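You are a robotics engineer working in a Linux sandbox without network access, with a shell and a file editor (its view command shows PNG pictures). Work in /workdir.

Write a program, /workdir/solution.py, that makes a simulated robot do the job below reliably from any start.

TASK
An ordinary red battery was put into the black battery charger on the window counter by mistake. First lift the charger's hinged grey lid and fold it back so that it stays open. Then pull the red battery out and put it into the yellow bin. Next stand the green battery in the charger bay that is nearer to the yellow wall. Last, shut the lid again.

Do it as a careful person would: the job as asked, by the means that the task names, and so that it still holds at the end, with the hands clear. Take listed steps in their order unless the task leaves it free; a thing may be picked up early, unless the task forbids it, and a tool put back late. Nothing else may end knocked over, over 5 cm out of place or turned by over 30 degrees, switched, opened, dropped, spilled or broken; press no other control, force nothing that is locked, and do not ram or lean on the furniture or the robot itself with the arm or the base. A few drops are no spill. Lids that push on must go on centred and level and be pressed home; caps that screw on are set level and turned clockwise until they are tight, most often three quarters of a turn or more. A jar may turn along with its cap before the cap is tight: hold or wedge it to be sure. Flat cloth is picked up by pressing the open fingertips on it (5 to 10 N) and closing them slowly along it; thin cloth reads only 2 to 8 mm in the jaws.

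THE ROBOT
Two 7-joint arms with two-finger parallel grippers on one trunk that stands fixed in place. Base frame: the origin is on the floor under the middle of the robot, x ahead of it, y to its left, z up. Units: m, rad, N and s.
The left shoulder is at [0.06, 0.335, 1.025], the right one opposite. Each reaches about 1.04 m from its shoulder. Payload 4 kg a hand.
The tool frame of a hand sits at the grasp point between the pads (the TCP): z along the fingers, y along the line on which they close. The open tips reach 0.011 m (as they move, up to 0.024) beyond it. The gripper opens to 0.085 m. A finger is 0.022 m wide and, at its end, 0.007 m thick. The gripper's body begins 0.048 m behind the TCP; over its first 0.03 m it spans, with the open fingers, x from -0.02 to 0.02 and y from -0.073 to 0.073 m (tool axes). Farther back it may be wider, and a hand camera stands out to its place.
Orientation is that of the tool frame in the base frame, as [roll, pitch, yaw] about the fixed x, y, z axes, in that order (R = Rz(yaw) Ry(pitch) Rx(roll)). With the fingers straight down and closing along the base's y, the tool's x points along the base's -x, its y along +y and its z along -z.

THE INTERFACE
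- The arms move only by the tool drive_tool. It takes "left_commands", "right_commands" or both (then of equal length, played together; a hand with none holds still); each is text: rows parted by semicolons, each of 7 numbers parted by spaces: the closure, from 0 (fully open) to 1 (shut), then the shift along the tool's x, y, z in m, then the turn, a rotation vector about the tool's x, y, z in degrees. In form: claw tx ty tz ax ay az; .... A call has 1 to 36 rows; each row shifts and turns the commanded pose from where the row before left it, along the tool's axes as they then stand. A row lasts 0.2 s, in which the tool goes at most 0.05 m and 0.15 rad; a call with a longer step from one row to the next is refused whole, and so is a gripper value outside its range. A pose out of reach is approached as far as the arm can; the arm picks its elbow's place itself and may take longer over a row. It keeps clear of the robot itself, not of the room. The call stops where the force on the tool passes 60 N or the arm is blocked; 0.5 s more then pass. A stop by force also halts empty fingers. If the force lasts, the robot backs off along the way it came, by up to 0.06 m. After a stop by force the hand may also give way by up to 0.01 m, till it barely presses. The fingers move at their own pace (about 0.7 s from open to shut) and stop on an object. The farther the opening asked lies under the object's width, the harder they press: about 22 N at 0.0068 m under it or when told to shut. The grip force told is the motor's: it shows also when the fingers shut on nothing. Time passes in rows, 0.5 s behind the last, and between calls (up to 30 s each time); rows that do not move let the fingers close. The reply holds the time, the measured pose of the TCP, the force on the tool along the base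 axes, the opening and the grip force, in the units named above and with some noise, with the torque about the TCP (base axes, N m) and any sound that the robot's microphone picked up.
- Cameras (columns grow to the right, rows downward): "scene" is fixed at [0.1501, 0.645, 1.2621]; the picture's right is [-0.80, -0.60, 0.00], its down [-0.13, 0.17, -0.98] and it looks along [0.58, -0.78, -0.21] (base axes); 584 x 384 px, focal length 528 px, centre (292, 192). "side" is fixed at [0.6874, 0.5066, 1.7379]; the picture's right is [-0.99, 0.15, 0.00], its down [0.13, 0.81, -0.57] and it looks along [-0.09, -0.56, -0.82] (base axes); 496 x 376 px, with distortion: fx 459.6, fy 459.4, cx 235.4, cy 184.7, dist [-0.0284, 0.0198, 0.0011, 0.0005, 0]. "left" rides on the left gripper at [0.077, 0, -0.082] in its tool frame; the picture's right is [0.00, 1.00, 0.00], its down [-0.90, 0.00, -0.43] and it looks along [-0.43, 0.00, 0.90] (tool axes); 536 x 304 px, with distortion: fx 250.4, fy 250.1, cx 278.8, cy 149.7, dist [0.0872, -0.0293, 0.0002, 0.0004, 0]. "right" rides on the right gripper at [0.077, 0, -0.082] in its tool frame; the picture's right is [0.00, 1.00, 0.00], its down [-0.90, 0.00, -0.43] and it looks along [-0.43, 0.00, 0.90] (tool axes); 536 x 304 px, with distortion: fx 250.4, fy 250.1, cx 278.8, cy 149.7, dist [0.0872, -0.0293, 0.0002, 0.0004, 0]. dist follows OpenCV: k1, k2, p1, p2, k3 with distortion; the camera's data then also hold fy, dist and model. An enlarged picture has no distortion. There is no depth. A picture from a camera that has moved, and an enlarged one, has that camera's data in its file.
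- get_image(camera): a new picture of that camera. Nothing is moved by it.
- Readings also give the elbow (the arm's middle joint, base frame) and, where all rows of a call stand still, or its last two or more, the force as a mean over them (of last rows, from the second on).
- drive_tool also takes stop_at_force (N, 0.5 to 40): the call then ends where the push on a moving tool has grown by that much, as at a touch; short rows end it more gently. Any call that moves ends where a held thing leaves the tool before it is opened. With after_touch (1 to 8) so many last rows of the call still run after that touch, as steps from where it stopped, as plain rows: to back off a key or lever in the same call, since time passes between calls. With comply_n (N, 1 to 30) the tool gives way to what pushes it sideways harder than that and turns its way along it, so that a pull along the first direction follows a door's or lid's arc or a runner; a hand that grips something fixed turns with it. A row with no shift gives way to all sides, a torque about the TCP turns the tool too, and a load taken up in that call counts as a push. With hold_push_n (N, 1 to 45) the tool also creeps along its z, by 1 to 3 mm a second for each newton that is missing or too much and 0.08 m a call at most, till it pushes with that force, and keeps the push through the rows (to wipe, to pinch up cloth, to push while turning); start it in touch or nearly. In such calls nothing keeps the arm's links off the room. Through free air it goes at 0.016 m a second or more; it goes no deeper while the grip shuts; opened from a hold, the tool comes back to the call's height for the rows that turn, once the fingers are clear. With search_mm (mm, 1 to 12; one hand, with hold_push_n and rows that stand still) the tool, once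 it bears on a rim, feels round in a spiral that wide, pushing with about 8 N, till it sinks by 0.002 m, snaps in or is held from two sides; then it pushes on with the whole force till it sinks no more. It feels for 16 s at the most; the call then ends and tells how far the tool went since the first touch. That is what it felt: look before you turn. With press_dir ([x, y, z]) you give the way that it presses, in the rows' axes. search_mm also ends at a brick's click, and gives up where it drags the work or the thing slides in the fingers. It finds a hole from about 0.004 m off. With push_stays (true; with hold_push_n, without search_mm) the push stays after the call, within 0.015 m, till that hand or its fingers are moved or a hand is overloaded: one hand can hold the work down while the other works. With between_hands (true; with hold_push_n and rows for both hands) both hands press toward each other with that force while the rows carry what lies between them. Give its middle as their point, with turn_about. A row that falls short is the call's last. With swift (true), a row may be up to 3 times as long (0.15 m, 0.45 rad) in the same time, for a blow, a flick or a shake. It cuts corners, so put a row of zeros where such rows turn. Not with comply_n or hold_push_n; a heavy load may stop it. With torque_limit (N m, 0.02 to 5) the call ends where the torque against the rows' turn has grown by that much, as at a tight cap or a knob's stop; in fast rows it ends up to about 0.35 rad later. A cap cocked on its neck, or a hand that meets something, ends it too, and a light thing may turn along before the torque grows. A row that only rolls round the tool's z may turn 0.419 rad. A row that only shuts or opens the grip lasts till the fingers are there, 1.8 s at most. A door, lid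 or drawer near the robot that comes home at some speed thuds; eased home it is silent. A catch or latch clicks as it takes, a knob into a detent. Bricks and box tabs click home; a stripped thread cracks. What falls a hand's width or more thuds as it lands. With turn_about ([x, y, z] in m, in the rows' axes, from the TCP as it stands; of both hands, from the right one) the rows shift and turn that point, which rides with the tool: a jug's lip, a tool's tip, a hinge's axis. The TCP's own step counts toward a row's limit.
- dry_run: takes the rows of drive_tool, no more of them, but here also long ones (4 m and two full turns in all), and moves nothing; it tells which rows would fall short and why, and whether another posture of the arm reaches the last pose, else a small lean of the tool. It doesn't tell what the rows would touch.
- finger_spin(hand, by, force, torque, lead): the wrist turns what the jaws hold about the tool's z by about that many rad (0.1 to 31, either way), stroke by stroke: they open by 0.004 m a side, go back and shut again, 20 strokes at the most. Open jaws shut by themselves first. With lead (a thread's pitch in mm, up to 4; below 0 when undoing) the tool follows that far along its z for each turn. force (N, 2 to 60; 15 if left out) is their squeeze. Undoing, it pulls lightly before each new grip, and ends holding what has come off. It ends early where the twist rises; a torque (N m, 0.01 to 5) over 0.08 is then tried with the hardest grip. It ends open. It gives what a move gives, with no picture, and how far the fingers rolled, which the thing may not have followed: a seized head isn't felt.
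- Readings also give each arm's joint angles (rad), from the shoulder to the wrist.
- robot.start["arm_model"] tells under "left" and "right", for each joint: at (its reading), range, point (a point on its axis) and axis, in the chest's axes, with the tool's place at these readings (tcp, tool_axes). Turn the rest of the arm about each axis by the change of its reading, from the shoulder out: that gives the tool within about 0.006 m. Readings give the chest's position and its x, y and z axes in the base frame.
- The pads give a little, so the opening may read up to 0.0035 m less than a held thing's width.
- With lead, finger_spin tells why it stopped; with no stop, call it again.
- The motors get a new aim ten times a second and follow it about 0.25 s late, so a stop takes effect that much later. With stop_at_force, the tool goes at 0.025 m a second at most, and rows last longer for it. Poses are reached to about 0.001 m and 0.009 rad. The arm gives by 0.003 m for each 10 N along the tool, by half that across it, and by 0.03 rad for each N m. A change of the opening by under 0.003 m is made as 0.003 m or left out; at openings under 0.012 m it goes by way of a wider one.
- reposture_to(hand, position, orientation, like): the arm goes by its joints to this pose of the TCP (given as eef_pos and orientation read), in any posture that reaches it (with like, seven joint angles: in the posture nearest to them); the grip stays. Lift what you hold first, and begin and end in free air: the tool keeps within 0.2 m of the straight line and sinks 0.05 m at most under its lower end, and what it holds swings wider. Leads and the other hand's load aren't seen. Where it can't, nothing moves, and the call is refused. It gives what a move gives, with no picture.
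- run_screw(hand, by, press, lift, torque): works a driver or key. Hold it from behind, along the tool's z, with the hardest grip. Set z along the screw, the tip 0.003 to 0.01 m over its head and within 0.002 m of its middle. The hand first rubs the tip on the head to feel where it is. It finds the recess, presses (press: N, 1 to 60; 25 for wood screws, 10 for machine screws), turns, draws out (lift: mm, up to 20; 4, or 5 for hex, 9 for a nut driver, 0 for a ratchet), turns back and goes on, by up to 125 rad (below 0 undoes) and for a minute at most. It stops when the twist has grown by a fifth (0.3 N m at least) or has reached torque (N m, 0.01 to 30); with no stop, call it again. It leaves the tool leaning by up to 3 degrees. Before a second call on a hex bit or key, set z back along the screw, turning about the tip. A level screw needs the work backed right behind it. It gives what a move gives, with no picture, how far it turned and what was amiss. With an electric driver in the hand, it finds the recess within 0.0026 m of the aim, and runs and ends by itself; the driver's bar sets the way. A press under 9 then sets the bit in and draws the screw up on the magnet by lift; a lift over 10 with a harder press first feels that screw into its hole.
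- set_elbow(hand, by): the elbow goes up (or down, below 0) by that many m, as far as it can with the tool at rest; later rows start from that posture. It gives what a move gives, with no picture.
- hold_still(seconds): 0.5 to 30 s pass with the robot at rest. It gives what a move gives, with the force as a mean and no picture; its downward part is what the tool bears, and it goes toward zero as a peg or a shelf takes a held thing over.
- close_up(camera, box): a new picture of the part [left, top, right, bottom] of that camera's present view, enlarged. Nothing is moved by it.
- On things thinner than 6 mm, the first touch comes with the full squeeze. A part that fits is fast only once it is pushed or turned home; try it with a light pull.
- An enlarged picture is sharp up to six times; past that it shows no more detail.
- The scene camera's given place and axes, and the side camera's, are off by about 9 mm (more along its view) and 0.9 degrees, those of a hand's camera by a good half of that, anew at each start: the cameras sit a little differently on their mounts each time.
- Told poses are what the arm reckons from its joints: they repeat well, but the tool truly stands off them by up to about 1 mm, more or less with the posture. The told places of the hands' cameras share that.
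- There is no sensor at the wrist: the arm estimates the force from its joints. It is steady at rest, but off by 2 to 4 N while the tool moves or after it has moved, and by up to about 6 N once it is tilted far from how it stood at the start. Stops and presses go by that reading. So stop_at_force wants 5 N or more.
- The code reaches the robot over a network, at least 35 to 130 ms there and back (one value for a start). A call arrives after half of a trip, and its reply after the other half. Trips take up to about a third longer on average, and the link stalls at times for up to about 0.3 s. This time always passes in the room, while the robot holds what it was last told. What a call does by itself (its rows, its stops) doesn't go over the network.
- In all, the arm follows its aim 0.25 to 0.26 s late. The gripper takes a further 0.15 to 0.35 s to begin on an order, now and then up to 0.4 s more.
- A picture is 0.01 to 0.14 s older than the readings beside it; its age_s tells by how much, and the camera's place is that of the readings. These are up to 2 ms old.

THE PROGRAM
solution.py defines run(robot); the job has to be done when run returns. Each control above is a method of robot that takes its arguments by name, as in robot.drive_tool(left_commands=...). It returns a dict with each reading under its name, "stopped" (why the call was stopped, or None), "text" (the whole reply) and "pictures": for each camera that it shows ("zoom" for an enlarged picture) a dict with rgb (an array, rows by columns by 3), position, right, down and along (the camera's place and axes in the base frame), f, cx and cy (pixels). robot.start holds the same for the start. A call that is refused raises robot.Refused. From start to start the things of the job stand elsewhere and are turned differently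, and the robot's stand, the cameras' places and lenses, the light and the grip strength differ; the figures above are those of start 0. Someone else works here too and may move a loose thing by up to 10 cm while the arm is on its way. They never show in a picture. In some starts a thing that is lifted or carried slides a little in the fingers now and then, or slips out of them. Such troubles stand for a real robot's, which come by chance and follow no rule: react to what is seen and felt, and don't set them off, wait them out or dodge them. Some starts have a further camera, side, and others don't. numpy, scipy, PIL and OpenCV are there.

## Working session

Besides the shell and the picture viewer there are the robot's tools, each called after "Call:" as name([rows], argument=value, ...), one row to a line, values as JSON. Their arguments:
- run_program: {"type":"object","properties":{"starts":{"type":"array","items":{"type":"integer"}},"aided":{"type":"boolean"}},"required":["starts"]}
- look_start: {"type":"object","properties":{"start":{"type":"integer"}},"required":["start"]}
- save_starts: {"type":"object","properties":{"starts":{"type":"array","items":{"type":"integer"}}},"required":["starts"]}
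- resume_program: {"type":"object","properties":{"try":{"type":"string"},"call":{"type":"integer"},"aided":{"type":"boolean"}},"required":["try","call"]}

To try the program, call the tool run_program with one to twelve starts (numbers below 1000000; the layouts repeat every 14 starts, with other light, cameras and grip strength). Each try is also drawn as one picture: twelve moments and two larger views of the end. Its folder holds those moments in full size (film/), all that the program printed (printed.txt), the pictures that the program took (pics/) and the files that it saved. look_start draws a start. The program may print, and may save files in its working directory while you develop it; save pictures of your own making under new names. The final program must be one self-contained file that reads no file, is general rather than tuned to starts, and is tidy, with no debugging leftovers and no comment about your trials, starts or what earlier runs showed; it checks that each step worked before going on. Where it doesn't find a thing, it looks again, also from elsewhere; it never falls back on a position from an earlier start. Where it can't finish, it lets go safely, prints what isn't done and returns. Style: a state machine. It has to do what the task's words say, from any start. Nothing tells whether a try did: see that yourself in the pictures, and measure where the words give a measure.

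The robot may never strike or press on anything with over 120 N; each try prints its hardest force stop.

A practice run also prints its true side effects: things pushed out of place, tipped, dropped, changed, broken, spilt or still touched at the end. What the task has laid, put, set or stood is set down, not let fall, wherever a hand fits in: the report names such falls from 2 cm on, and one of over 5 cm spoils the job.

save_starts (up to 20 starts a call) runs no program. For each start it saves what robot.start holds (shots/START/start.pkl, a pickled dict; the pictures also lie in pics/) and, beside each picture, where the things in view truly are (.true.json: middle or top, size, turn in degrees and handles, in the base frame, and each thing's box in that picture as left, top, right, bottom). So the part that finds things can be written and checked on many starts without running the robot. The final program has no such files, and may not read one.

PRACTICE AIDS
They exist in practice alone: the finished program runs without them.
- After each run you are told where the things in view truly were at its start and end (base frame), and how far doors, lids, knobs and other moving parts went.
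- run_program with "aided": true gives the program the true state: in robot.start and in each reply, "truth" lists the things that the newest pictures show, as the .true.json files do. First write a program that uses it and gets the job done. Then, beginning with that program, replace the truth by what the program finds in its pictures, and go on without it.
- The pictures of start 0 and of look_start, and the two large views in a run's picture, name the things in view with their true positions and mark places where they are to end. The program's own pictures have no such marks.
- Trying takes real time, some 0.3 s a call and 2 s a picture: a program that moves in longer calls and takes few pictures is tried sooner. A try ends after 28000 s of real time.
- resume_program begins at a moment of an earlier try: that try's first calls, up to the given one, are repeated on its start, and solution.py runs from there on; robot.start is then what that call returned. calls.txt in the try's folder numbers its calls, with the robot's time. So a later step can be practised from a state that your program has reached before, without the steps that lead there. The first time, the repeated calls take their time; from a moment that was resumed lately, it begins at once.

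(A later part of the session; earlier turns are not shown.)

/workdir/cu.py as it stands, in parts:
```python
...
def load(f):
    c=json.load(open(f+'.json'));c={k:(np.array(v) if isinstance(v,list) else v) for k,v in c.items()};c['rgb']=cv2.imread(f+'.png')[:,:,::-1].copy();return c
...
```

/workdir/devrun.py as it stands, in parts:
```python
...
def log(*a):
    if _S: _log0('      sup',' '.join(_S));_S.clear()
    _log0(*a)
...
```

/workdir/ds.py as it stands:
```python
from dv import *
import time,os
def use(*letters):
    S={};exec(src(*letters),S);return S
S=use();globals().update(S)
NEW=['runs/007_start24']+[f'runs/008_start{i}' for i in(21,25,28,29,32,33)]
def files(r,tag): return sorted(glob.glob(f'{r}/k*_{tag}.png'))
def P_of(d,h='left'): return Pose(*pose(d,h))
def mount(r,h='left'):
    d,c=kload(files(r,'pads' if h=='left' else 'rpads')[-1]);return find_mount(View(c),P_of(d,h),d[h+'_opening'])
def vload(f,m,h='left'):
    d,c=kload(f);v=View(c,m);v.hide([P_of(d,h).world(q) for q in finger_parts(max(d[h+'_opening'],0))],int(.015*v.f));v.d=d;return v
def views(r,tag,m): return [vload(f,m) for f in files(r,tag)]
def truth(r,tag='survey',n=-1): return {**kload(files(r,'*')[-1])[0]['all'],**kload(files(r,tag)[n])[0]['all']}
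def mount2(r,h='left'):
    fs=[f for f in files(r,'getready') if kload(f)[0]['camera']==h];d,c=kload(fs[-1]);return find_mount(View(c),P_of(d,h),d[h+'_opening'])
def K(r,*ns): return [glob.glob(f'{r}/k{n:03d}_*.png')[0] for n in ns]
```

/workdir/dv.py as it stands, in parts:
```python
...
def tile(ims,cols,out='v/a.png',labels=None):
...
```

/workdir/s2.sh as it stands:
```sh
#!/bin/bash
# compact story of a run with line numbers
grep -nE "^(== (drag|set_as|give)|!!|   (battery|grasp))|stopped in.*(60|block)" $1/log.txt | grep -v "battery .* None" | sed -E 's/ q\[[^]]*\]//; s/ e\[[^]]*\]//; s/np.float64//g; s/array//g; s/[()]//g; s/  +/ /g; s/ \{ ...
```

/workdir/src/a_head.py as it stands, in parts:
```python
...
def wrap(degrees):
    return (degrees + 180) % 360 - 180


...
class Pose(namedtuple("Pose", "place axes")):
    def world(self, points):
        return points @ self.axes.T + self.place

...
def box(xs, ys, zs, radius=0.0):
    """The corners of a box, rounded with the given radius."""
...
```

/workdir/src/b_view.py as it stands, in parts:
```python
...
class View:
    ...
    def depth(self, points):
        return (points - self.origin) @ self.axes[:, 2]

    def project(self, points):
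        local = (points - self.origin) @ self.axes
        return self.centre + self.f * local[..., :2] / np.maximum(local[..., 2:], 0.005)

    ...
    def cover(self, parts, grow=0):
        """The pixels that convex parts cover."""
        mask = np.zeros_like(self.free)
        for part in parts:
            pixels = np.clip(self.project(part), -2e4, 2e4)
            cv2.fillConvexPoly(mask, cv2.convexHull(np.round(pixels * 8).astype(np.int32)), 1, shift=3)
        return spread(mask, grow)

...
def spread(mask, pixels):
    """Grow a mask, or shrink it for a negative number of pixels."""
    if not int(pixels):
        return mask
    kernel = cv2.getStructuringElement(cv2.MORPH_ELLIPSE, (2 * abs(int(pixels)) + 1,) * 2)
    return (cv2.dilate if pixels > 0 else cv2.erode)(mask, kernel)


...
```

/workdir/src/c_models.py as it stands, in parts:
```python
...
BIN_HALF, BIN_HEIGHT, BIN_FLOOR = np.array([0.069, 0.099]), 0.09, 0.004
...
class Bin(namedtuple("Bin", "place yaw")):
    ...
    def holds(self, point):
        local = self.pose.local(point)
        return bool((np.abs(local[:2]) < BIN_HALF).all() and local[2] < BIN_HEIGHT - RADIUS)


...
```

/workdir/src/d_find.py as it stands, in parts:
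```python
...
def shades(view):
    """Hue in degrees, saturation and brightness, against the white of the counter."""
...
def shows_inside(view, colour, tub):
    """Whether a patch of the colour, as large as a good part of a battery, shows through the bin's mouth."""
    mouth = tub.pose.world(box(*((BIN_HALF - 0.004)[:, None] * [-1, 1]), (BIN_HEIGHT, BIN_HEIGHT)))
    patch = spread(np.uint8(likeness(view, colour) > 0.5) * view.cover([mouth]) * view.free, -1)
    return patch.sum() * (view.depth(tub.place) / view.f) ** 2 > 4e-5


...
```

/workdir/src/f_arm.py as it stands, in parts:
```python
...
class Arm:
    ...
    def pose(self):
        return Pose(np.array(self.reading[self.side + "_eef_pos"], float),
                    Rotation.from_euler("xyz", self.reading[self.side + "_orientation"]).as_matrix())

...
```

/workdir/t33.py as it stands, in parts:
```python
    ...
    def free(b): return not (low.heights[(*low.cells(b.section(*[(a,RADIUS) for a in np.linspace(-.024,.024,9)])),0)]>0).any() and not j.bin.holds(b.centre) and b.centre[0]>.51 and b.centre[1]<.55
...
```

View /workdir/v/a.png

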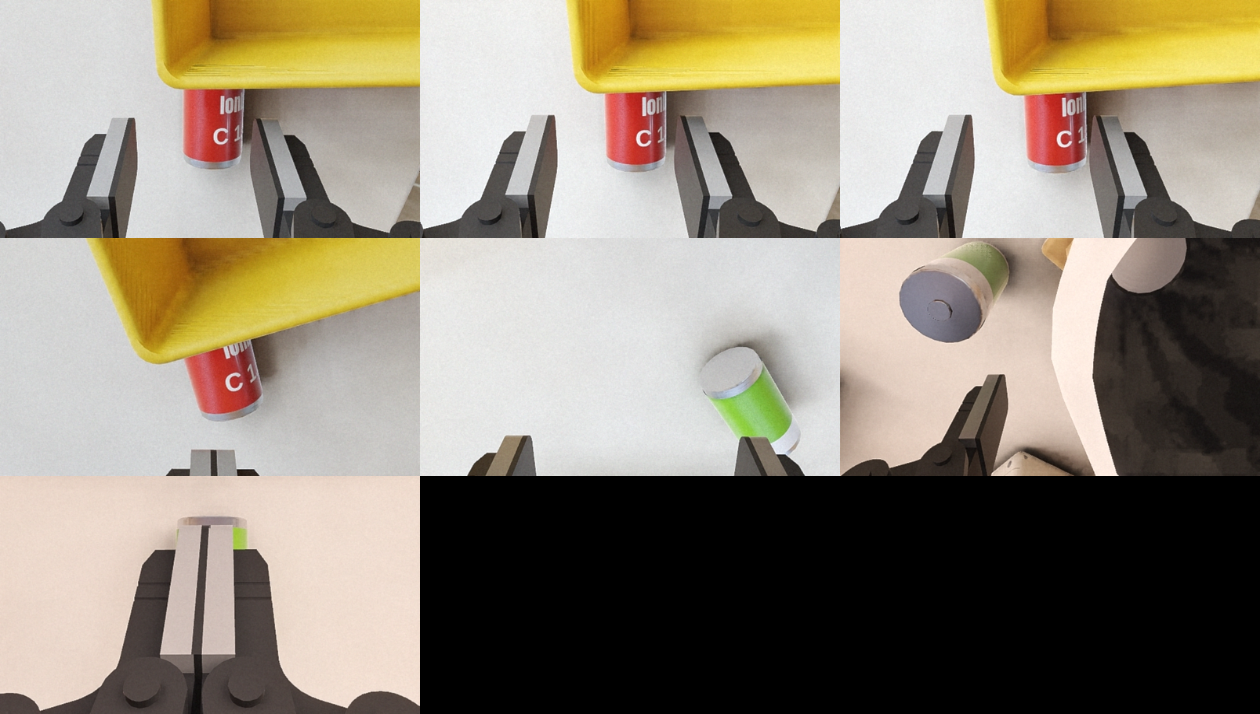

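```bash
cd /workdir && f(){ n=$(grep -n -m1 "$2" $1/log.txt | cut -d: -f1); sed -n "$((n-$3)),$((n+$4))p" $1/log.txt | grep -v -E "^      (err|sup)|every row" | sed -E 's/np.float64//g; s/array//g; s/ F\[[^]]*\]//; s/ g[0-9.]+//' | cut -c1-${5:-210}; echo; }; f runs/015_start52 "cannot rise" 12 0;  f runs/015_start43 "cannot rise" 14 0; grep -n -B9 "^== recover" runs/015_start43/log.txt | grep -A9 -m1 "battery green.*, 90" | cut -c1-200 | head -3; grep -c "fall short" runs/015_start*/log.txt; grep -h "fall short" runs/015_start*/log.txt | sed -E 's/[0-9.]+/N/g' | cut -c1-260 | sort | uniq -c | sort -rn | head -6
```

```text
1325.2 takegreen l [0.6197 0.1018 0.9623] t10 h-91 o0.0622 q[ 3.  -0.8  2.3  1.1  0.4  1.3  1. ] e[0.37 0.34 1.31]   
1326.0 takegreen l [0.6187 0.1012 0.9625] t10 h-91 o0.0622 q[ 3.  -0.8  2.3  1.1  0.4  1.3  1. ] e[0.37 0.34 1.31]   
1329.2 takegreen l [0.619  0.1008 0.9117] t10 h-92 o0.0622 q[ 3.  -0.9  2.3  1.2  0.5  1.2  1. ] e[0.38 0.35 1.29]  {'stop_at_force': 6.0} 
1331.2 takegreen l [0.6187 0.1006 0.912 ] t10 h-90 o0.05 q[ 3.  -0.9  2.3  1.2  0.5  1.2  1. ] e[0.38 0.35 1.3 ]   
1333.1 takegreen l [0.6185 0.1005 0.9627] t10 h-90 o0.05 q[ 3.  -0.8  2.3  1.1  0.4  1.3  1. ] e[0.37 0.34 1.31]   
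   grasp cost [(14.85), (15.02), (15.37)] 4
== stand_green
== set_aside
   dry 'left hand would fall short: row 3, 4 (row 3: joint 1 at its end (1 is at the shoulder); short by 0.016 m and 0.035 rad; another posture of the arm reaches the last pose)'
1336.3 setaside l [0.6204 0.1028 1.0904] t10 h-92 o0.05 q[ 3.1 -0.9  1.7  0.7  0.9  1.8  0.9] e[0.4  0.34 1.27]   
!! set_aside the left hand cannot rise

1864.1 takegreen l [0.4267 0.3112 1.0345] t50 h-40 o0.0381 q[ 1.4 -1.   1.1  2.3  0.9  0.6 -0.1] e[0.02 0.68 1.26]   
1867.4 takegreen l [0.5698 0.1978 0.9602] t25 h168 o0.0381 q[ 3.1 -1.1  2.   0.7  0.8  2.1 -0.4] e[0.44 0.35 1.21]   
1868.5 takegreen l [0.5699 0.1977 0.9596] t25 h168 o0.0381 q[ 3.1 -1.1  2.   0.7  0.8  2.1 -0.4] e[0.44 0.35 1.21]   
1871.7 takegreen l [0.5723 0.1974 0.9108] t25 h167 o0.0381 q[ 3.  -1.2  2.   0.8  0.8  2.  -0.4] e[0.45 0.35 1.19]  {'stop_at_force': 6.0} 
1873.0 takegreen l [0.5723 0.1973 0.9108] t25 h168 o0.0256 q[ 3.  -1.2  2.   0.8  0.8  2.  -0.4] e[0.45 0.35 1.19]   
1875.2 takegreen l [0.5703 0.1976 0.9604] t25 h168 o0.0256 q[ 3.1 -1.1  2.   0.7  0.8  2.1 -0.4] e[0.44 0.35 1.21]   
   grasp cost [(2.69), (2.83), (11.65)] 4
== stand_green
   dry 'left hand would fall short: row 1 (row 1: joint 1, 6 at its end (1 is at the shoulder); short by 0.009 m and 0.0 rad; another posture of the arm reaches the last pose)'
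!! INDUCED DROP green near [0.5497 0.2019 1.0032]
1876.3 standgreen l [0.569  0.1986 0.9677] t25 h169 o0.0256 q[ 3.1 -1.1  2.   0.7  0.8  2.1 -0.4] e[0.43 0.35 1.22]   
!! watch_charger the left hand cannot rise

874-   battery green (array([0.5499, 0.202 , 0.893 ]), array([ 0.98, -0.2 , -0.  ])) (array([-0.1,  0. ,  0. ]), 90)
875-1259.5 takegreen l [0.4389 0.3054 1.0344] t50 h-40 F[-1.0, 1.1, 1.3] o0.0376 g0.0 q[ 1.4 -1.   1.1  2.3  0.9  0.6 -0.1] e[0.03 0.67 1.27]   
876-   dry 'left hand would fall short: row 12 (row 12: joint 1, 6 at its end (1 is at the shoulder); short by 0.01 m and 0.087 rad; another posture of the arm reaches the last pose)'
runs/015_start42/log.txt:6
runs/015_start43/log.txt:21
runs/015_start46/log.txt:88
runs/015_start52/log.txt:15
     33    dry 'left hand would fall short: row N (row N: the arm would meet the other arm; short by N m and N rad; no clear posture reaches the last pose from here; it does with the tool turned by [-N, -N, -N] rad about the base axes)'
     18    dry 'left hand would fall short: row N (row N: joint N at its end (N is at the shoulder); short by N m and N rad; no clear posture reaches the last pose from here; it does with the tool turned by [N, N, N] rad about the base axes)'
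      9    dry 'left hand would fall short: row N, N (row N: joint N at its end (N is at the shoulder); short by N m and N rad; no clear posture reaches the last pose from here; it does with the tool turned by [-N, N, -N] rad about the base axes)'
      9    dry 'left hand would fall short: row N (row N: joint N, N at its end (N is at the shoulder); short by N m and N rad; another posture of the arm reaches the last pose)'
      6    dry 'left hand would fall short: row N, N (row N: joint N at its end (N is at the shoulder); short by N m and N rad; no clear posture reaches the last pose from here; it does with the tool turned by [N, N, N] rad about the base axes)'
      5    dry 'left hand would fall short: row N, N, N, N, N, N (row N: joint N at its end (N is at the shoulder); short by N m and N rad; another posture of the arm reaches the last pose)'
```

```bash
cd /workdir && N=200 ./s2.sh runs/015_start43 | sed -n '8,48p'
```

```text
144:!! bin_red the battery slipped out of the fingers
212: battery red [0.7156, 0.2225, 0.893 ], [-0.19, -0.98, -0. ] [-0.4, 0.5, 0. ], 90
222: grasp cost [3.42, 3.56, 4.47] 51
225:!! INDUCED DROP red near [0.6763 0.149 1.0189]
227:!! bin_red the battery slipped out of the fingers
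295: battery red [0.666 , 0.1038, 0.905 ], [-0., -0., -1.] [0. , 0.8, 0. ], 180
305: grasp cost [3.85, 3.91, 4.04] 61
326:!! bin_red the red battery does not show in the bin
424:!! search the red battery is not to be seen
498: battery green [0.6833, 0.1832, 0.905 ], [-0., -0., -1.] [1.3, 1.2, 0. ], 0
499: grasp cost [] 0
500:== drag_out
568: battery green [0.7207, 0.1874, 0.893 ], [1. , 0.09, 0. ] [1.7, 1.4, 0. ], 90
578: grasp cost [12.62, 12.97, 13.01] 4
580:== set_aside
646: battery green [0.6206, 0.1497, 0.893 ], [-1., 0., 0.] [0.6, 0.7, 0. ], 90
656: grasp cost [2.99, 3.23, 3.25] 4
660:!! INDUCED DROP green near [0.6357 0.1598 0.9789]
662:!! watch_charger the battery slipped out of the fingers
724: battery green [0.6159, 0.1398, 0.893 ], [-0.8, -0.6, 0. ] [-1.1, -0.2, 0. ], 90
734: grasp cost [12.07, 12.07, 12.07] 4
736:== set_aside
797: battery green [0.6322, 0.1994, 0.893 ], [-1., 0., -0.] [1.2, 0.4, 0. ], 90
807: grasp cost [3.31, 3.37, 3.61] 4
810:!! INDUCED DROP green near [0.6944 0.1727 1.0487]
812:!! watch_charger the battery slipped out of the fingers
874: battery green [0.5499, 0.202 , 0.893 ], [ 0.98, -0.2 , -0. ] [-0.1, 0. , 0. ], 90
939: battery green [0.5502, 0.2019, 0.893 ], [ 0.98, -0.2 , -0. ] [ 0.2, -0.1, 0. ], 90
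1004: battery green [0.5502, 0.2018, 0.893 ], [ 0.98, -0.2 , -0. ] [ 0.2, -0.2, 0. ], 90
1069: battery green [0.5506, 0.2024, 0.893 ], [ 0.98, -0.21, -0. ] [0.6, 0.4, 0. ], 90
1134: battery green [0.5503, 0.2019, 0.893 ], [ 0.98, -0.21, -0. ] [ 0.3, -0.1, 0. ], 90
1199: battery green [0.5504, 0.2022, 0.893 ], [ 0.98, -0.2 , -0. ] [0.4, 0.2, 0. ], 90
1264: battery green [0.5519, 0.2019, 0.893 ], [ 0.98, -0.2 , -0. ] [ 1.9, -0.1, 0. ], 90
1329: battery green [0.5507, 0.2017, 0.893 ], [ 0.98, -0.21, -0. ] [ 0.7, -0.3, 0. ], 90
1339: grasp cost [2.69, 2.83, 11.65] 4
1342:!! INDUCED DROP green near [0.5497 0.2019 1.0032]
1344:!! watch_charger the left hand cannot rise
1349:== set_aside
1352:!! set_aside the left hand cannot rise
1361:== set_aside
1364:!! set_aside the left hand cannot rise
```

```bash
cd /workdir && sed -n '497p' runs/015_start43/log.txt; python3 - <<'E'
from ds import *
r='runs/015_start43';fs=files(r,'binred')[-3:]+files(r,'takegreen')[2:5]
print([f[-18:] for f in fs]);tile([cv2.resize(cv2.imread(f),(420,238)) for f in fs],3)
E
```

```text
      sup bat0.66 bat0.66 bat0.31 bat0.34 bat0.38 bat0.69 bat0.39 bat0.43
['43/k101_binred.png', '43/k102_binred.png', '43/k103_binred.png', 'k162_takegreen.png', 'k163_takegreen.png', 'k164_takegreen.png']
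```

View /workdir/v/a.png

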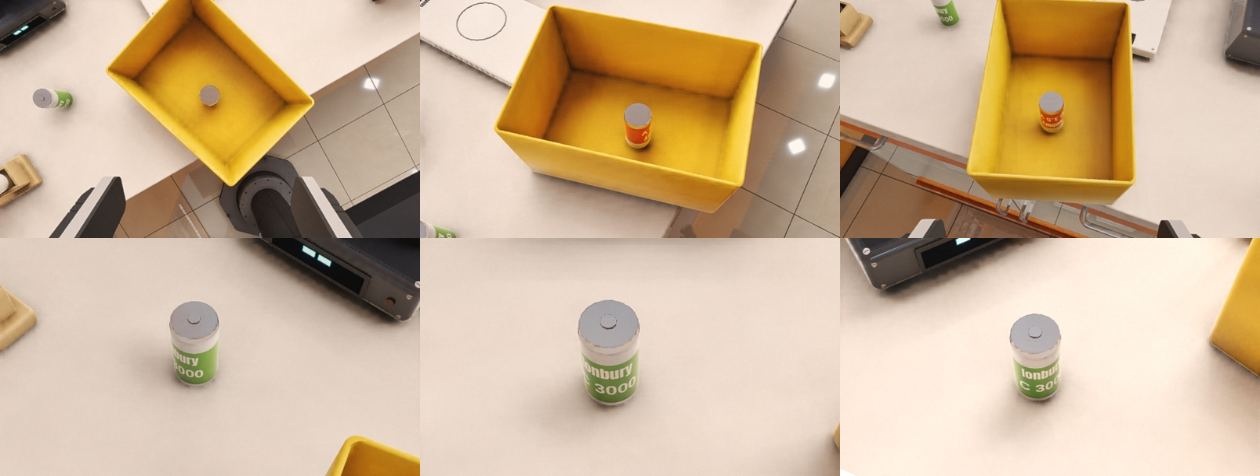

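```bash
cd /workdir && cat > t45.py <<'E'
from ds import *
rows={0:[],1:[]}
for r in sorted(glob.glob('runs/009_*')+glob.glob('runs/010_*')+glob.glob('runs/012_*')+glob.glob('runs/015_*')):
    m=mount2(r)
    for f in (files(r,'binred')+files(r,'takered'))[:60]:
        d=pickle.load(open(f[:-3]+'pkl','rb'))
        if d['left_opening']<.08 and 'takered' in f or d['left_opening']<.08: continue
        T=d['all'];t=T['parts bin'];tub=Bin(np.array([*t['centre'][:2],.88]),t['yaw']+90);v=vload(f,m)
        if np.linalg.norm(v.project(tub.place+.03*Z)/v.free.shape[::-1]-.5)>.25: continue
        mouth=v.cover([tub.pose.world(box(*((BIN_HALF-.004)[:,None]*[-1,1]),(BIN_HEIGHT,BIN_HEIGHT)))])*v.free
        if mouth.sum()<5000: continue
        h,s,b=shades(v);med=np.median(h[mouth>0]);k=(v.depth(tub.place)/v.f)**2*1e5
        ar=[spread(np.uint8((wrap(h-med)<-dd)&(wrap(h-med)>-70)&(s>.5))*mouth,-1).sum()*k for dd in(10,14,18,22,26)]
        rows[int(tub.holds(np.array(T['battery']['centre'])) and 'battery' in d['seen'])].append((f[5:8]+f[14:21],med,*ar,shows_inside(v,'red',tub)))
for k in rows:
    A=np.array([x[1:] for x in rows[k]],float);print(k,len(A));print(np.percentile(A,[0,10,25,50,90,100],axis=0).round(1))
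print([(x[0],np.round(x[2:7]).tolist()) for x in rows[1] if not x[-1]][:14])
E
python3 t45.py
```

```text
0 69
[[ 35.4  60.7   0.    0.    0.    0.    0. ]
 [ 36.6  91.9   1.1   0.    0.    0.    0. ]
 [ 38.4 125.2   2.7   0.    0.    0.    0. ]
 [ 39.7 214.6  21.4   0.    0.    0.    0. ]
 [ 43.4 393.7 160.1   4.7   0.    0.    0. ]
 [ 45.2 587.9 264.5  32.7   1.    0.9   0. ]]
1 87
[[ 35.4  81.2   0.7   0.    0.    0.    0. ]
 [ 37.  146.5   9.6   0.    0.    0.    0. ]
 [ 38.7 171.   33.5  13.    1.    0.    0. ]
 [ 40.  235.5  44.4  30.3  18.7   2.    1. ]
 [ 49.9 483.8 194.3  65.7  57.5  51.9   1. ]
 [ 51.4 606.7 428.8  88.2  78.4  73.2   1. ]]
[('0100/k024_', [212.0, 3.0, 0.0, 0.0, 0.0]), ('0100/k039_', [220.0, 17.0, 0.0, 0.0, 0.0]), ('0100/k040_', [452.0, 215.0, 56.0, 8.0, 0.0]), ('0100/k041_', [310.0, 135.0, 36.0, 21.0, 12.0]), ('0100/k063_', [219.0, 2.0, 0.0, 0.0, 0.0]), ('0100/k064_', [429.0, 189.0, 48.0, 6.0, 0.0]), ('0100/k065_', [310.0, 127.0, 40.0, 19.0, 13.0]), ('0100/k087_', [213.0, 7.0, 0.0, 0.0, 0.0]), ('0100/k088_', [414.0, 177.0, 35.0, 9.0, 0.0]), ('0100/k089_', [310.0, 129.0, 38.0, 19.0, 13.0]), ('0100/k111_', [235.0, 58.0, 0.0, 0.0, 0.0]), ('0100/k112_', [419.0, 184.0, 49.0, 7.0, 0.0]), ('0100/k113_', [315.0, 128.0, 37.0, 19.0, 13.0]), ('0100/k115_', [168.0, 22.0, 4.0, 0.0, 0.0])]
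```

```bash
cd /workdir && cat > t46.py <<'E'
import re,sys,numpy as np
for r in sys.argv[1:]:
    R=[]
    for l in open(r+'/log.txt'):
        m=re.match(r'[\d.]+ (\w+) l .* q\[([^]]*)\] e\[([^]]*)\]',l)
        if m: R.append([*map(float,m[2].split()),*map(float,m[3].split())])
    R=np.array(R);i=R[:,8].argmax();t=open(r+'/log.txt').read()
    print(r[5:],len(R),'elbow max y',R[i,7:],'min y',R[:,8].min(),'min z',R[:,9].min(),'flipped %.2f'%(R[:,1]<0).mean(),'|q1|>2.8 %.2f'%(abs(R[:,0])>2.8).mean(),'short',t.count('fall short'),'repost',t.count('reposture_to'),'elb',t.count('set_elbow'))
E
python3 t46.py runs/012_start3[4-8] runs/012_start40 runs/015_*; python3 - <<'E'
import json
for s in(0,10):
    try:
        for t in json.load(open(f'shots/{s}/pics/000_scene.true.json')) if False else []: pass
    except: pass
E
```

```text
012_start34 63 elbow max y [0.28 0.56 1.31] min y 0.1 min z 1.23 flipped 0.13 |q1|>2.8 0.00 short 0 repost 1 elb 0
012_start35 220 elbow max y [0.25 0.69 1.14] min y 0.1 min z 1.05 flipped 0.25 |q1|>2.8 0.00 short 0 repost 9 elb 1
012_start36 63 elbow max y [0.23 0.68 1.19] min y 0.16 min z 1.19 flipped 0.11 |q1|>2.8 0.00 short 0 repost 1 elb 0
012_start37 86 elbow max y [0.27 0.64 1.23] min y 0.16 min z 1.22 flipped 0.16 |q1|>2.8 0.00 short 0 repost 2 elb 0
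012_start38 87 elbow max y [0.28 0.61 1.24] min y 0.12 min z 1.18 flipped 0.15 |q1|>2.8 0.00 short 0 repost 2 elb 0
012_start40 118 elbow max y [0.05 0.49 1.41] min y 0.04 min z 1.17 flipped 0.23 |q1|>2.8 0.00 short 0 repost 4 elb 0
015_start42 843 elbow max y [0.1  0.68 1.26] min y -0.08 min z 1.06 flipped 0.39 |q1|>2.8 0.02 short 6 repost 18 elb 4
015_start43 660 elbow max y [0.19 0.68 1.22] min y -0.09 min z 1.0 flipped 0.31 |q1|>2.8 0.03 short 21 repost 20 elb 1
015_start46 1068 elbow max y [0.12 0.74 1.11] min y -0.03 min z 1.07 flipped 0.40 |q1|>2.8 0.00 short 88 repost 70 elb 3
015_start52 610 elbow max y [0.2  0.63 1.29] min y -0.08 min z 1.1 flipped 0.50 |q1|>2.8 0.07 short 15 repost 13 elb 2
```

View /workdir/runs/015_start52/film.png

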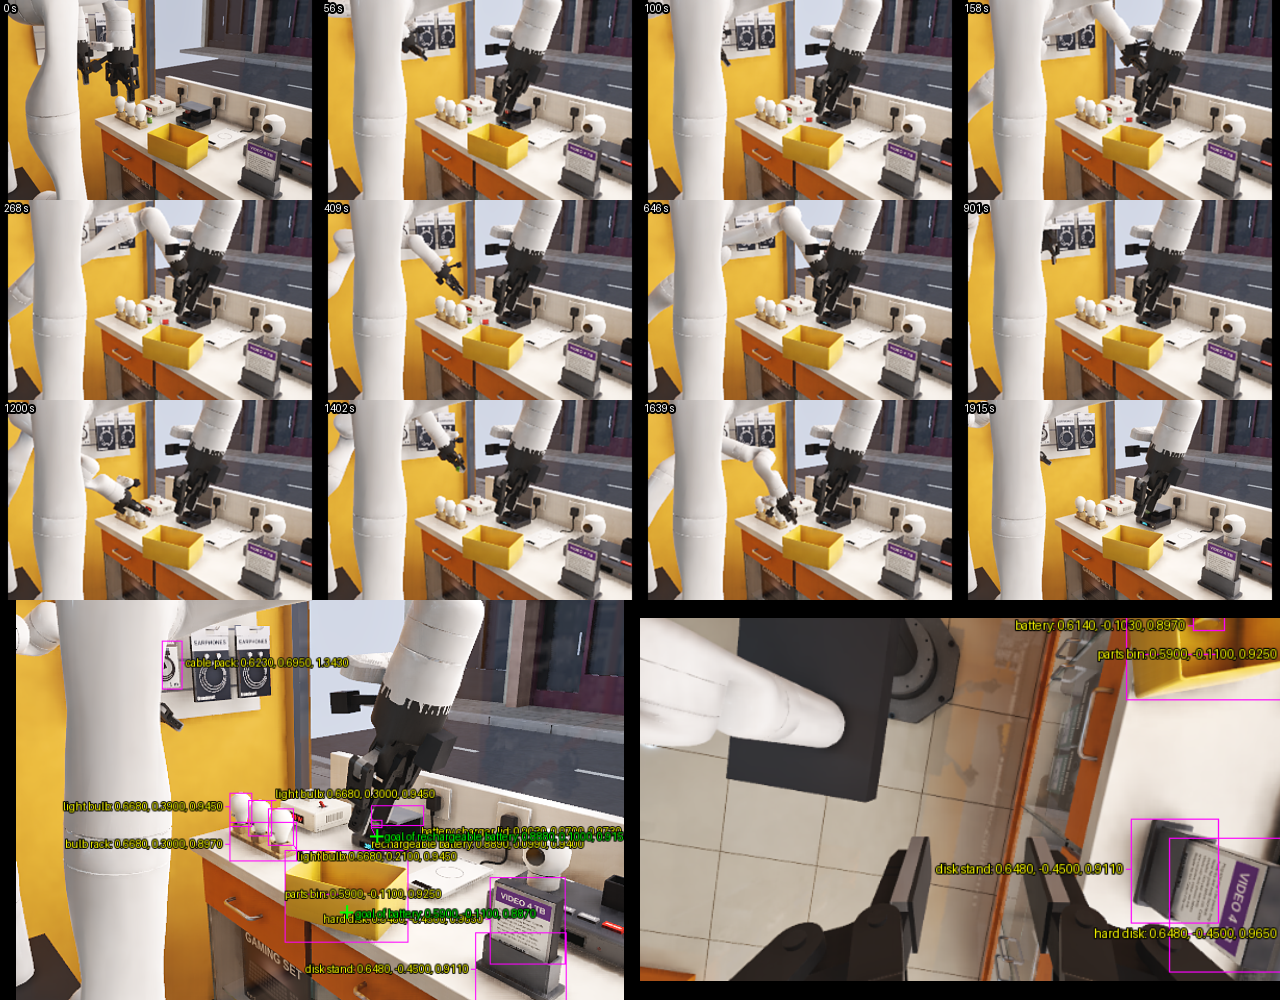

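```bash
cd /workdir && wc -l src/*.py && cat src/a_head.py src/f_arm.py
```

```text
   99 src/a_head.py
  171 src/b_view.py
  168 src/c_models.py
  324 src/d_find.py
  168 src/e_map.py
  261 src/f_arm.py
  448 src/g_job.py
 1639 total
"""Swap the red battery in the charger for the green one.

The left hand does the work and finds everything with its own camera; the right hand
only lends its camera for a look from the side.  Job, at the end, is the state machine.
"""
import functools
import itertools
from collections import Counter, namedtuple
from enum import Enum

import cv2
import numpy as np
from scipy.spatial import cKDTree
from scipy.spatial.transform import Rotation

X, Y, Z = np.eye(3)


class Trouble(Exception):
    """A step did not go as it should."""


def check(condition, complaint):
    if not condition:
        raise Trouble(complaint)


# ---------------------------------------------------------------- geometry

def unit(v):
    return v / np.linalg.norm(v)


def turn(axis, degrees):
    return Rotation.from_rotvec(np.radians(degrees) * np.asarray(axis, float)).as_matrix()


def angle_between(a, b):
    return float(np.degrees(np.arccos(np.clip(unit(a) @ unit(b), -1, 1))))


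def heading_of(v):
    return float(np.degrees(np.arctan2(v[1], v[0])))


def distance(a, b):
    return float(np.linalg.norm(a - b))


def wrap(degrees):
    return (degrees + 180) % 360 - 180


def aim(tilt, heading=0.0):
    """Tool axes with the fingers tilted from straight down toward a heading, camera on top."""
    return turn(Z, heading) @ turn(Y, -tilt) @ np.diag([1.0, -1.0, -1.0])


def square_to(axis):
    """Two unit vectors that make a right-handed frame with the axis."""
    first = unit(np.cross(X if abs(axis[0]) < 0.8 else Y, axis))
    return first, np.cross(axis, first)


class Pose(namedtuple("Pose", "place axes")):
    def world(self, points):
        return points @ self.axes.T + self.place

    def local(self, points):
        return (points - self.place) @ self.axes

    def shifted(self, by):
        return Pose(self.place + by, self.axes)


def grid(*ranges):
    return np.stack(np.meshgrid(*ranges, indexing="ij"), -1).reshape(-1, len(ranges))


ROUND = np.array([unit(np.array(v, float)) for v in itertools.product((0, 0.5, 1), repeat=3) if max(v) == 1])


def box(xs, ys, zs, radius=0.0):
    """The corners of a box, rounded with the given radius."""
    corners = np.array(list(itertools.product(sorted(xs), sorted(ys), sorted(zs))), float)
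    if not radius:
        return corners
    signs = np.array(list(itertools.product((-1, 1), repeat=3)))
    return (corners[:, None] + radius * signs[:, None] * (ROUND - 1)).reshape(-1, 3)


def rings(centre, axis, levels, count=32):
    """Circles round an axis; levels holds (place along the axis, radius) pairs."""
    u, v = square_to(axis)
    phase = np.arange(count)[:, None] * 2 * np.pi / count
    circle = np.cos(phase) * u + np.sin(phase) * v
    return np.vstack([centre + along * axis + radius * circle for along, radius in levels])




# ---------------------------------------------------------------- an arm with its camera

REACH, WRIST = 0.72, 0.3095     # from the shoulder to the wrist at most, and from there to the TCP
EASY_POSTURE = [0.0, 0.2, 0.0, 1.7, 0.0, 0.8, 0.0]
LOW_ELBOW = 1.12
HOVER = 0.05 * Z
TOUCH = 6.0

Grasp = namedtuple("Grasp", "cost hold pose")


def twist_and_swing(start, end):
    """Split a change of tool axes into a roll about the fingers (rad) and a swing of the fingers."""
    change = Rotation.from_matrix(start.T @ end)
    *_, along, scalar = change.as_quat()
    twist = np.radians(wrap(np.degrees(2 * np.arctan2(along, scalar))))
    return twist, (change * Rotation.from_rotvec(-twist * Z)).as_rotvec()


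def between(start, end, step, extra_roll=0.0):
    """Poses on the way from one pose to another, none more than a row apart."""
    twist, swing = twist_and_swing(start.axes, end.axes)
    twist += extra_roll
    count = int(np.ceil(max(distance(start.place, end.place) / step, np.hypot(twist, np.linalg.norm(swing)) / 0.13, 1)))
    return [Pose(start.place + share * (end.place - start.place),
                 start.axes @ (Rotation.from_rotvec(share * swing) * Rotation.from_rotvec(share * twist * Z)).as_matrix())
            for share in np.arange(1, count + 1) / count]


def by_cost(choices):
    """Those choices whose first entry, the cost, has a limit; the cheapest first."""
    return sorted((choice for choice in choices if np.isfinite(choice[0])), key=lambda choice: choice[0])


def turn_between(a, b):
    return float(np.degrees(Rotation.from_matrix(a.T @ b).magnitude()))


class Arm:
    def __init__(self, robot, side, home):
        self.robot, self.side, self.home, self.reading = robot, side, home, robot.start
        self.shoulder = np.array(robot.start["chest position"]) + [0.06, 0.335 if side == "left" else -0.335, 0]
        self.claw, self.mount = 0.0, np.zeros(6)
        self.load = None    # the battery in the fingers, in the tool frame
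        self.miss = np.zeros(3)     # from the measured pose to the commanded one, from which rows count
        self.lens = View(robot.start["pictures"][side])
        self.camera = Pose(self.pose.local(self.lens.origin), self.pose.axes.T @ self.lens.axes)

    @property
    def pose(self):
        return Pose(np.array(self.reading[self.side + "_eef_pos"], float),
                    Rotation.from_euler("xyz", self.reading[self.side + "_orientation"]).as_matrix())

    @property
    def opening(self):
        return max(self.reading[self.side + "_opening"], 0.0)

    @property
    def body(self):
        """Points all over the hand and its load, in the tool frame."""
        hand = hand_points(round(self.opening, 2))
        return hand if self.load is None else np.vstack([hand, self.load.points()])

    @property
    def has_lost_load(self):
        return self.load is not None and self.opening < RADIUS

    # Moving

    def commands(self, poses):
        rows = []
        for before, after in zip([self.pose.shifted(self.miss)] + poses, poses):
            spin = Rotation.from_matrix(before.axes.T @ after.axes).as_rotvec(degrees=True)
            rows.append(" ".join(f"{v:.5f}" for v in (self.claw, *before.local(after.place), *spin)))
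        return {self.side + "_commands": "; ".join(rows)}

    def drive(self, way, step=0.035, **options):
        """Drive through the poses of a way, till its end or till the robot stops."""
        poses = [self.pose]
        for goal in way:
            poses += between(poses[-1], goal, step)
        for first in range(1, len(poses), 36):
            rows = poses[first:first + 36]
            self.reading = self.robot.drive_tool(**self.commands(rows), **options)
            miss = rows[-1].place - self.pose.place
            self.miss = 0.7 * miss * (not self.reading["stopped"] and np.linalg.norm(miss) < 0.003)
            check(not self.has_lost_load, "the battery slipped out of the fingers")
            if self.reading["stopped"]:
                return

    def follow(self, way, **options):
        """Drive a way and insist on arriving."""
        self.drive(way, **options)
        check(distance(self.pose.place, way[-1].place) < 0.005 and turn_between(self.pose.axes, way[-1].axes) < 3,
              f"the {self.side} hand did not get where it was sent")

    def creep(self, goal):
        """Go to a pose, ready to stop at a touch; the force reading is rough, so only a second stop counts."""
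        self.drive([goal], step=0.004, stop_at_force=TOUCH)
        if self.reading["stopped"]:
            self.follow([goal], step=0.004, stop_at_force=TOUCH)

    def grip(self, opening):
        self.claw = float(np.clip(1 - opening / FULL_OPENING, 0, 1))
        self.drive([self.pose.shifted(self.miss)])

    # Planning

    def to_wrist(self, pose):
        return pose.place - WRIST * pose.axes[:, 2] - self.shoulder

    def overreach(self, pose):
        """By how much, on the level, a pose lies beyond the arm's reach."""
        x, y, z = self.to_wrist(pose)
        return max(np.hypot(x, y) - np.sqrt(max(REACH ** 2 - z ** 2, 0)), 0)

    def drawn_in(self, pose):
        """A pose brought within reach: by leaning the hand while it is steep, then by coming nearer."""
        outward = unit(self.to_wrist(pose) * [1, 1, 0])
        while self.overreach(pose) and pose.axes[:, 2] @ outward < 0.5:
            pose = Pose(pose.place, turn(np.cross(outward, Z), 1) @ pose.axes)
        return pose.shifted(-self.overreach(pose) * outward)

    def can_follow(self, way):
        poses = way[::-(len(way) // 36 + 1)][::-1]
        return "fall short" not in self.robot.dry_run(**self.commands(poses))["text"]

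    def ladder(self, room, pose):
        """Poses that rise from a pose: straight up, or slanting back where that gives more room or reach."""
        rungs, body = [pose], self.body
        back = -0.01 * unit(self.to_wrist(pose) * [1, 1, 0])
        while rungs[-1].place[2] < self.home.place[2] - 0.01:
            above = [self.drawn_in(rungs[-1].shifted(0.015 * Z + slant)) for slant in (0, back)]
            gaps = [room.gap(rung.world(body)) for rung in above]
            if max(gaps) < min(room.gap(rungs[-1].world(body)), 0.01):
                break
            rungs.append(above[int(gaps[1] > gaps[0])])
        return rungs

    def ways(self, room, goal):
        """The lowest clear ways to a pose, up, across and down: rolling the short way round, then the long one."""
        body, ladders = self.body, (self.ladder(room, self.pose), self.ladder(room, goal))
        twist = twist_and_swing(self.pose.axes, goal.axes)[0]
        for extra_roll in [0.0] + [-2 * np.pi * np.sign(twist)] * int(abs(twist) > 1):
            for height in np.arange(room.level, self.home.place[2] + 0.03, 0.015):
                up, down = (rungs[:max(sum(rung.place[2] <= height for rung in rungs), 1)] for rungs in ladders)
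                across = [self.drawn_in(pose) for pose in between(up[-1], down[-1], 0.03, extra_roll)]
                if all(room.is_open(pose.world(body)) for pose in [up[-1]] + across):
                    yield up[1:] + across + down[::-1][1:]
                    break

    def rise(self, room):
        self.drive(self.ladder(room, self.pose), step=0.02)

    def unwind(self, room, axes):
        """Go to an easy posture over the home place, with the given tool axes."""
        self.rise(room)
        check(self.pose.place[2] > self.home.place[2] - 0.06, f"the {self.side} hand cannot rise")
        self.drive([self.drawn_in(pose) for pose in between(self.pose, Pose(self.home.place, self.pose.axes), 0.03)])
        goal = self.drawn_in(Pose(self.home.place, axes))
        self.reading = self.robot.reposture_to(hand=self.side, position=goal.place.tolist(), like=EASY_POSTURE,
                                               orientation=Rotation.from_matrix(axes).as_euler("xyz").tolist())

    def travel(self, room, paths):
        """Go to the start of the first of these paths that the arm can follow to its end; tell which it is."""
        if self.reading[self.side + "_elbow"][2] < LOW_ELBOW:
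            self.reading = self.robot.set_elbow(hand=self.side, by=0.15)
        for index, path in enumerate(paths[:4]):
            for unwound in (False, True):
                if unwound:
                    self.unwind(room, path[0].axes)
                for way in self.ways(room, path[0]):
                    if self.can_follow(way + path[1:]):
                        self.follow(way)
                        return index
        raise Trouble(f"there is no safe way for the {self.side} hand")

    def go_home(self, room):
        self.travel(room, [[self.home]])

    def grasps(self, room, battery, holds, heading=None):
        """The safe tool poses that have a battery in one of the holds, the best first."""
        easy = aim(45, heading_of(battery.centre - self.shoulder) if heading is None else heading)
        found = []
        for penalty, hold in holds:
            for pose in poses_for(hold, battery):
                if pose.axes[2, 2] < -0.4 and not self.overreach(pose.shifted(HOVER)):
                    cost = (penalty + room.risk(pose.world(hand_points(opening_for(hold))))
                            + turn_between(easy, pose.axes) / 60 + 2 * abs(pose.axes[2, 1]))
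                    found.append(Grasp(cost, hold, pose))
        return by_cost(found)

    def drags(self, room, battery, moves):
        """The safe strokes of the shut fingertips on top of a battery for moves with their costs, the best first."""
        hand, starts, strokes = hand_points(0), [], []
        top = battery.centre + (battery.points()[:, 2].max() - battery.centre[2]) * Z
        for tilt, heading, roll in itertools.product((5, 15, 25, 40, 55), range(-90, 61, 15), range(-90, 91, 45)):
            axes = aim(tilt, heading) @ turn(Z, roll)
            heights = hand @ axes[2]
            lowest = hand[heights < heights.min() + 0.0015].mean(0)
            for along in (0, -0.015, 0.015):
                start = Pose(top + along * battery.axis * [1, 1, 0] - axes @ lowest, axes)
                if not self.overreach(start.shifted(HOVER)):
                    cost = 100 * abs(along) + 8 * abs(axes[:, 2] @ np.cross(Z, battery.axis)) + turn_between(axes, aim(30)) / 60
                    starts.append((cost + room.risk(start.world(hand)), start))
        for (cost, start), (toll, move) in itertools.product(by_cost(starts)[:40], moves):
            end = start.shifted(move)
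            if not self.overreach(end.shifted(HOVER)):
                risk = max(room.risk(pose.world(hand)) for pose in between(start, end, 0.015))
                strokes.append((cost + toll + risk, [start, end]))
        return [stroke for _, stroke in by_cost(strokes)]

    def viewpoints(self, room, target, tilt, heading, span=0.3, clear_from=0.06):
        """Safe tool poses that show a target from about this tilt and heading, the nearest to them first."""
        sight, body = self.camera.world(span * unit(Z - 0.17 * Y)), self.body
        angles = sorted(itertools.product(range(10, 61, 5), range(-70, 71, 10)),
                        key=lambda angles: np.hypot((angles[0] - tilt) * 1.5, angles[1] - heading))
        poses = (Pose(target - aim(*pair) @ sight, aim(*pair)) for pair in angles)
        return [pose for pose in poses if not self.overreach(pose) and room.is_open(pose.world(body))
                and room.in_sight(pose.world(self.camera.place), target, clear_from)]

    # Seeing

    def blind_spots(self):
        """The convex parts that hide the room: the fingers, and the load with some play."""
        parts = finger_parts(self.opening)
        if self.load is not None:
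            parts.append(self.load.section(*((along * (LENGTH / 2 + 0.003), RADIUS + 0.003) for along in (-1, 1))))
        return [self.pose.world(part) for part in parts]

    def picture(self, points=None):
        """A picture from the hand's camera, enlarged round the points if any are given."""
        if points is None:
            return self.robot.get_image(camera=self.side)["pictures"][self.side]
        seen = self.camera.local(self.pose.local(points))
        seen = Rotation.from_rotvec(self.mount[3:]).inv().apply(seen - self.mount[:3])
        pixels = self.lens.centre + self.lens.f * seen[:, :2] / np.maximum(seen[:, 2:], 0.01)
        size = np.array(self.lens.free.shape[::-1])
        half = size / 2 * np.clip((1.15 * np.ptp(pixels, axis=0) / size).max(), 1 / 6, 1)
        middle = np.clip((pixels.min(0) + pixels.max(0)) / 2, half, size - half)
        frame = [int(round(v)) for v in (*(middle - half), *(middle + half))]
        return self.robot.close_up(camera=self.side, box=frame)["pictures"]["zoom"]

    def look(self, points=None, hidden=None):
        view = View(self.picture(points), self.mount)
        view.hide(self.blind_spots() if hidden is None else hidden, 0.013 * view.f)
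        return view

    def calibrate(self):
        """Learn how the camera really sits from its view of the pads, against several backgrounds if need be."""
        for opening, tilt in ((0.04, 0), (0.05, -15), (0.034, 15)):
            self.claw = 1 - opening / FULL_OPENING
            self.follow([Pose(self.home.place, self.home.axes @ turn(Y, tilt))] * 4)
            pads = self.pose.world(box((PAD_SIDE, PAD_SIDE), (-0.036, 0.036), (-0.025, 0.03)))
            mount = find_mount(View(self.picture(pads)), self.pose, self.opening)
            if mount is not None:
                self.mount = mount
                return
        raise Trouble(f"the {self.side} camera does not show the fingers clearly")
```

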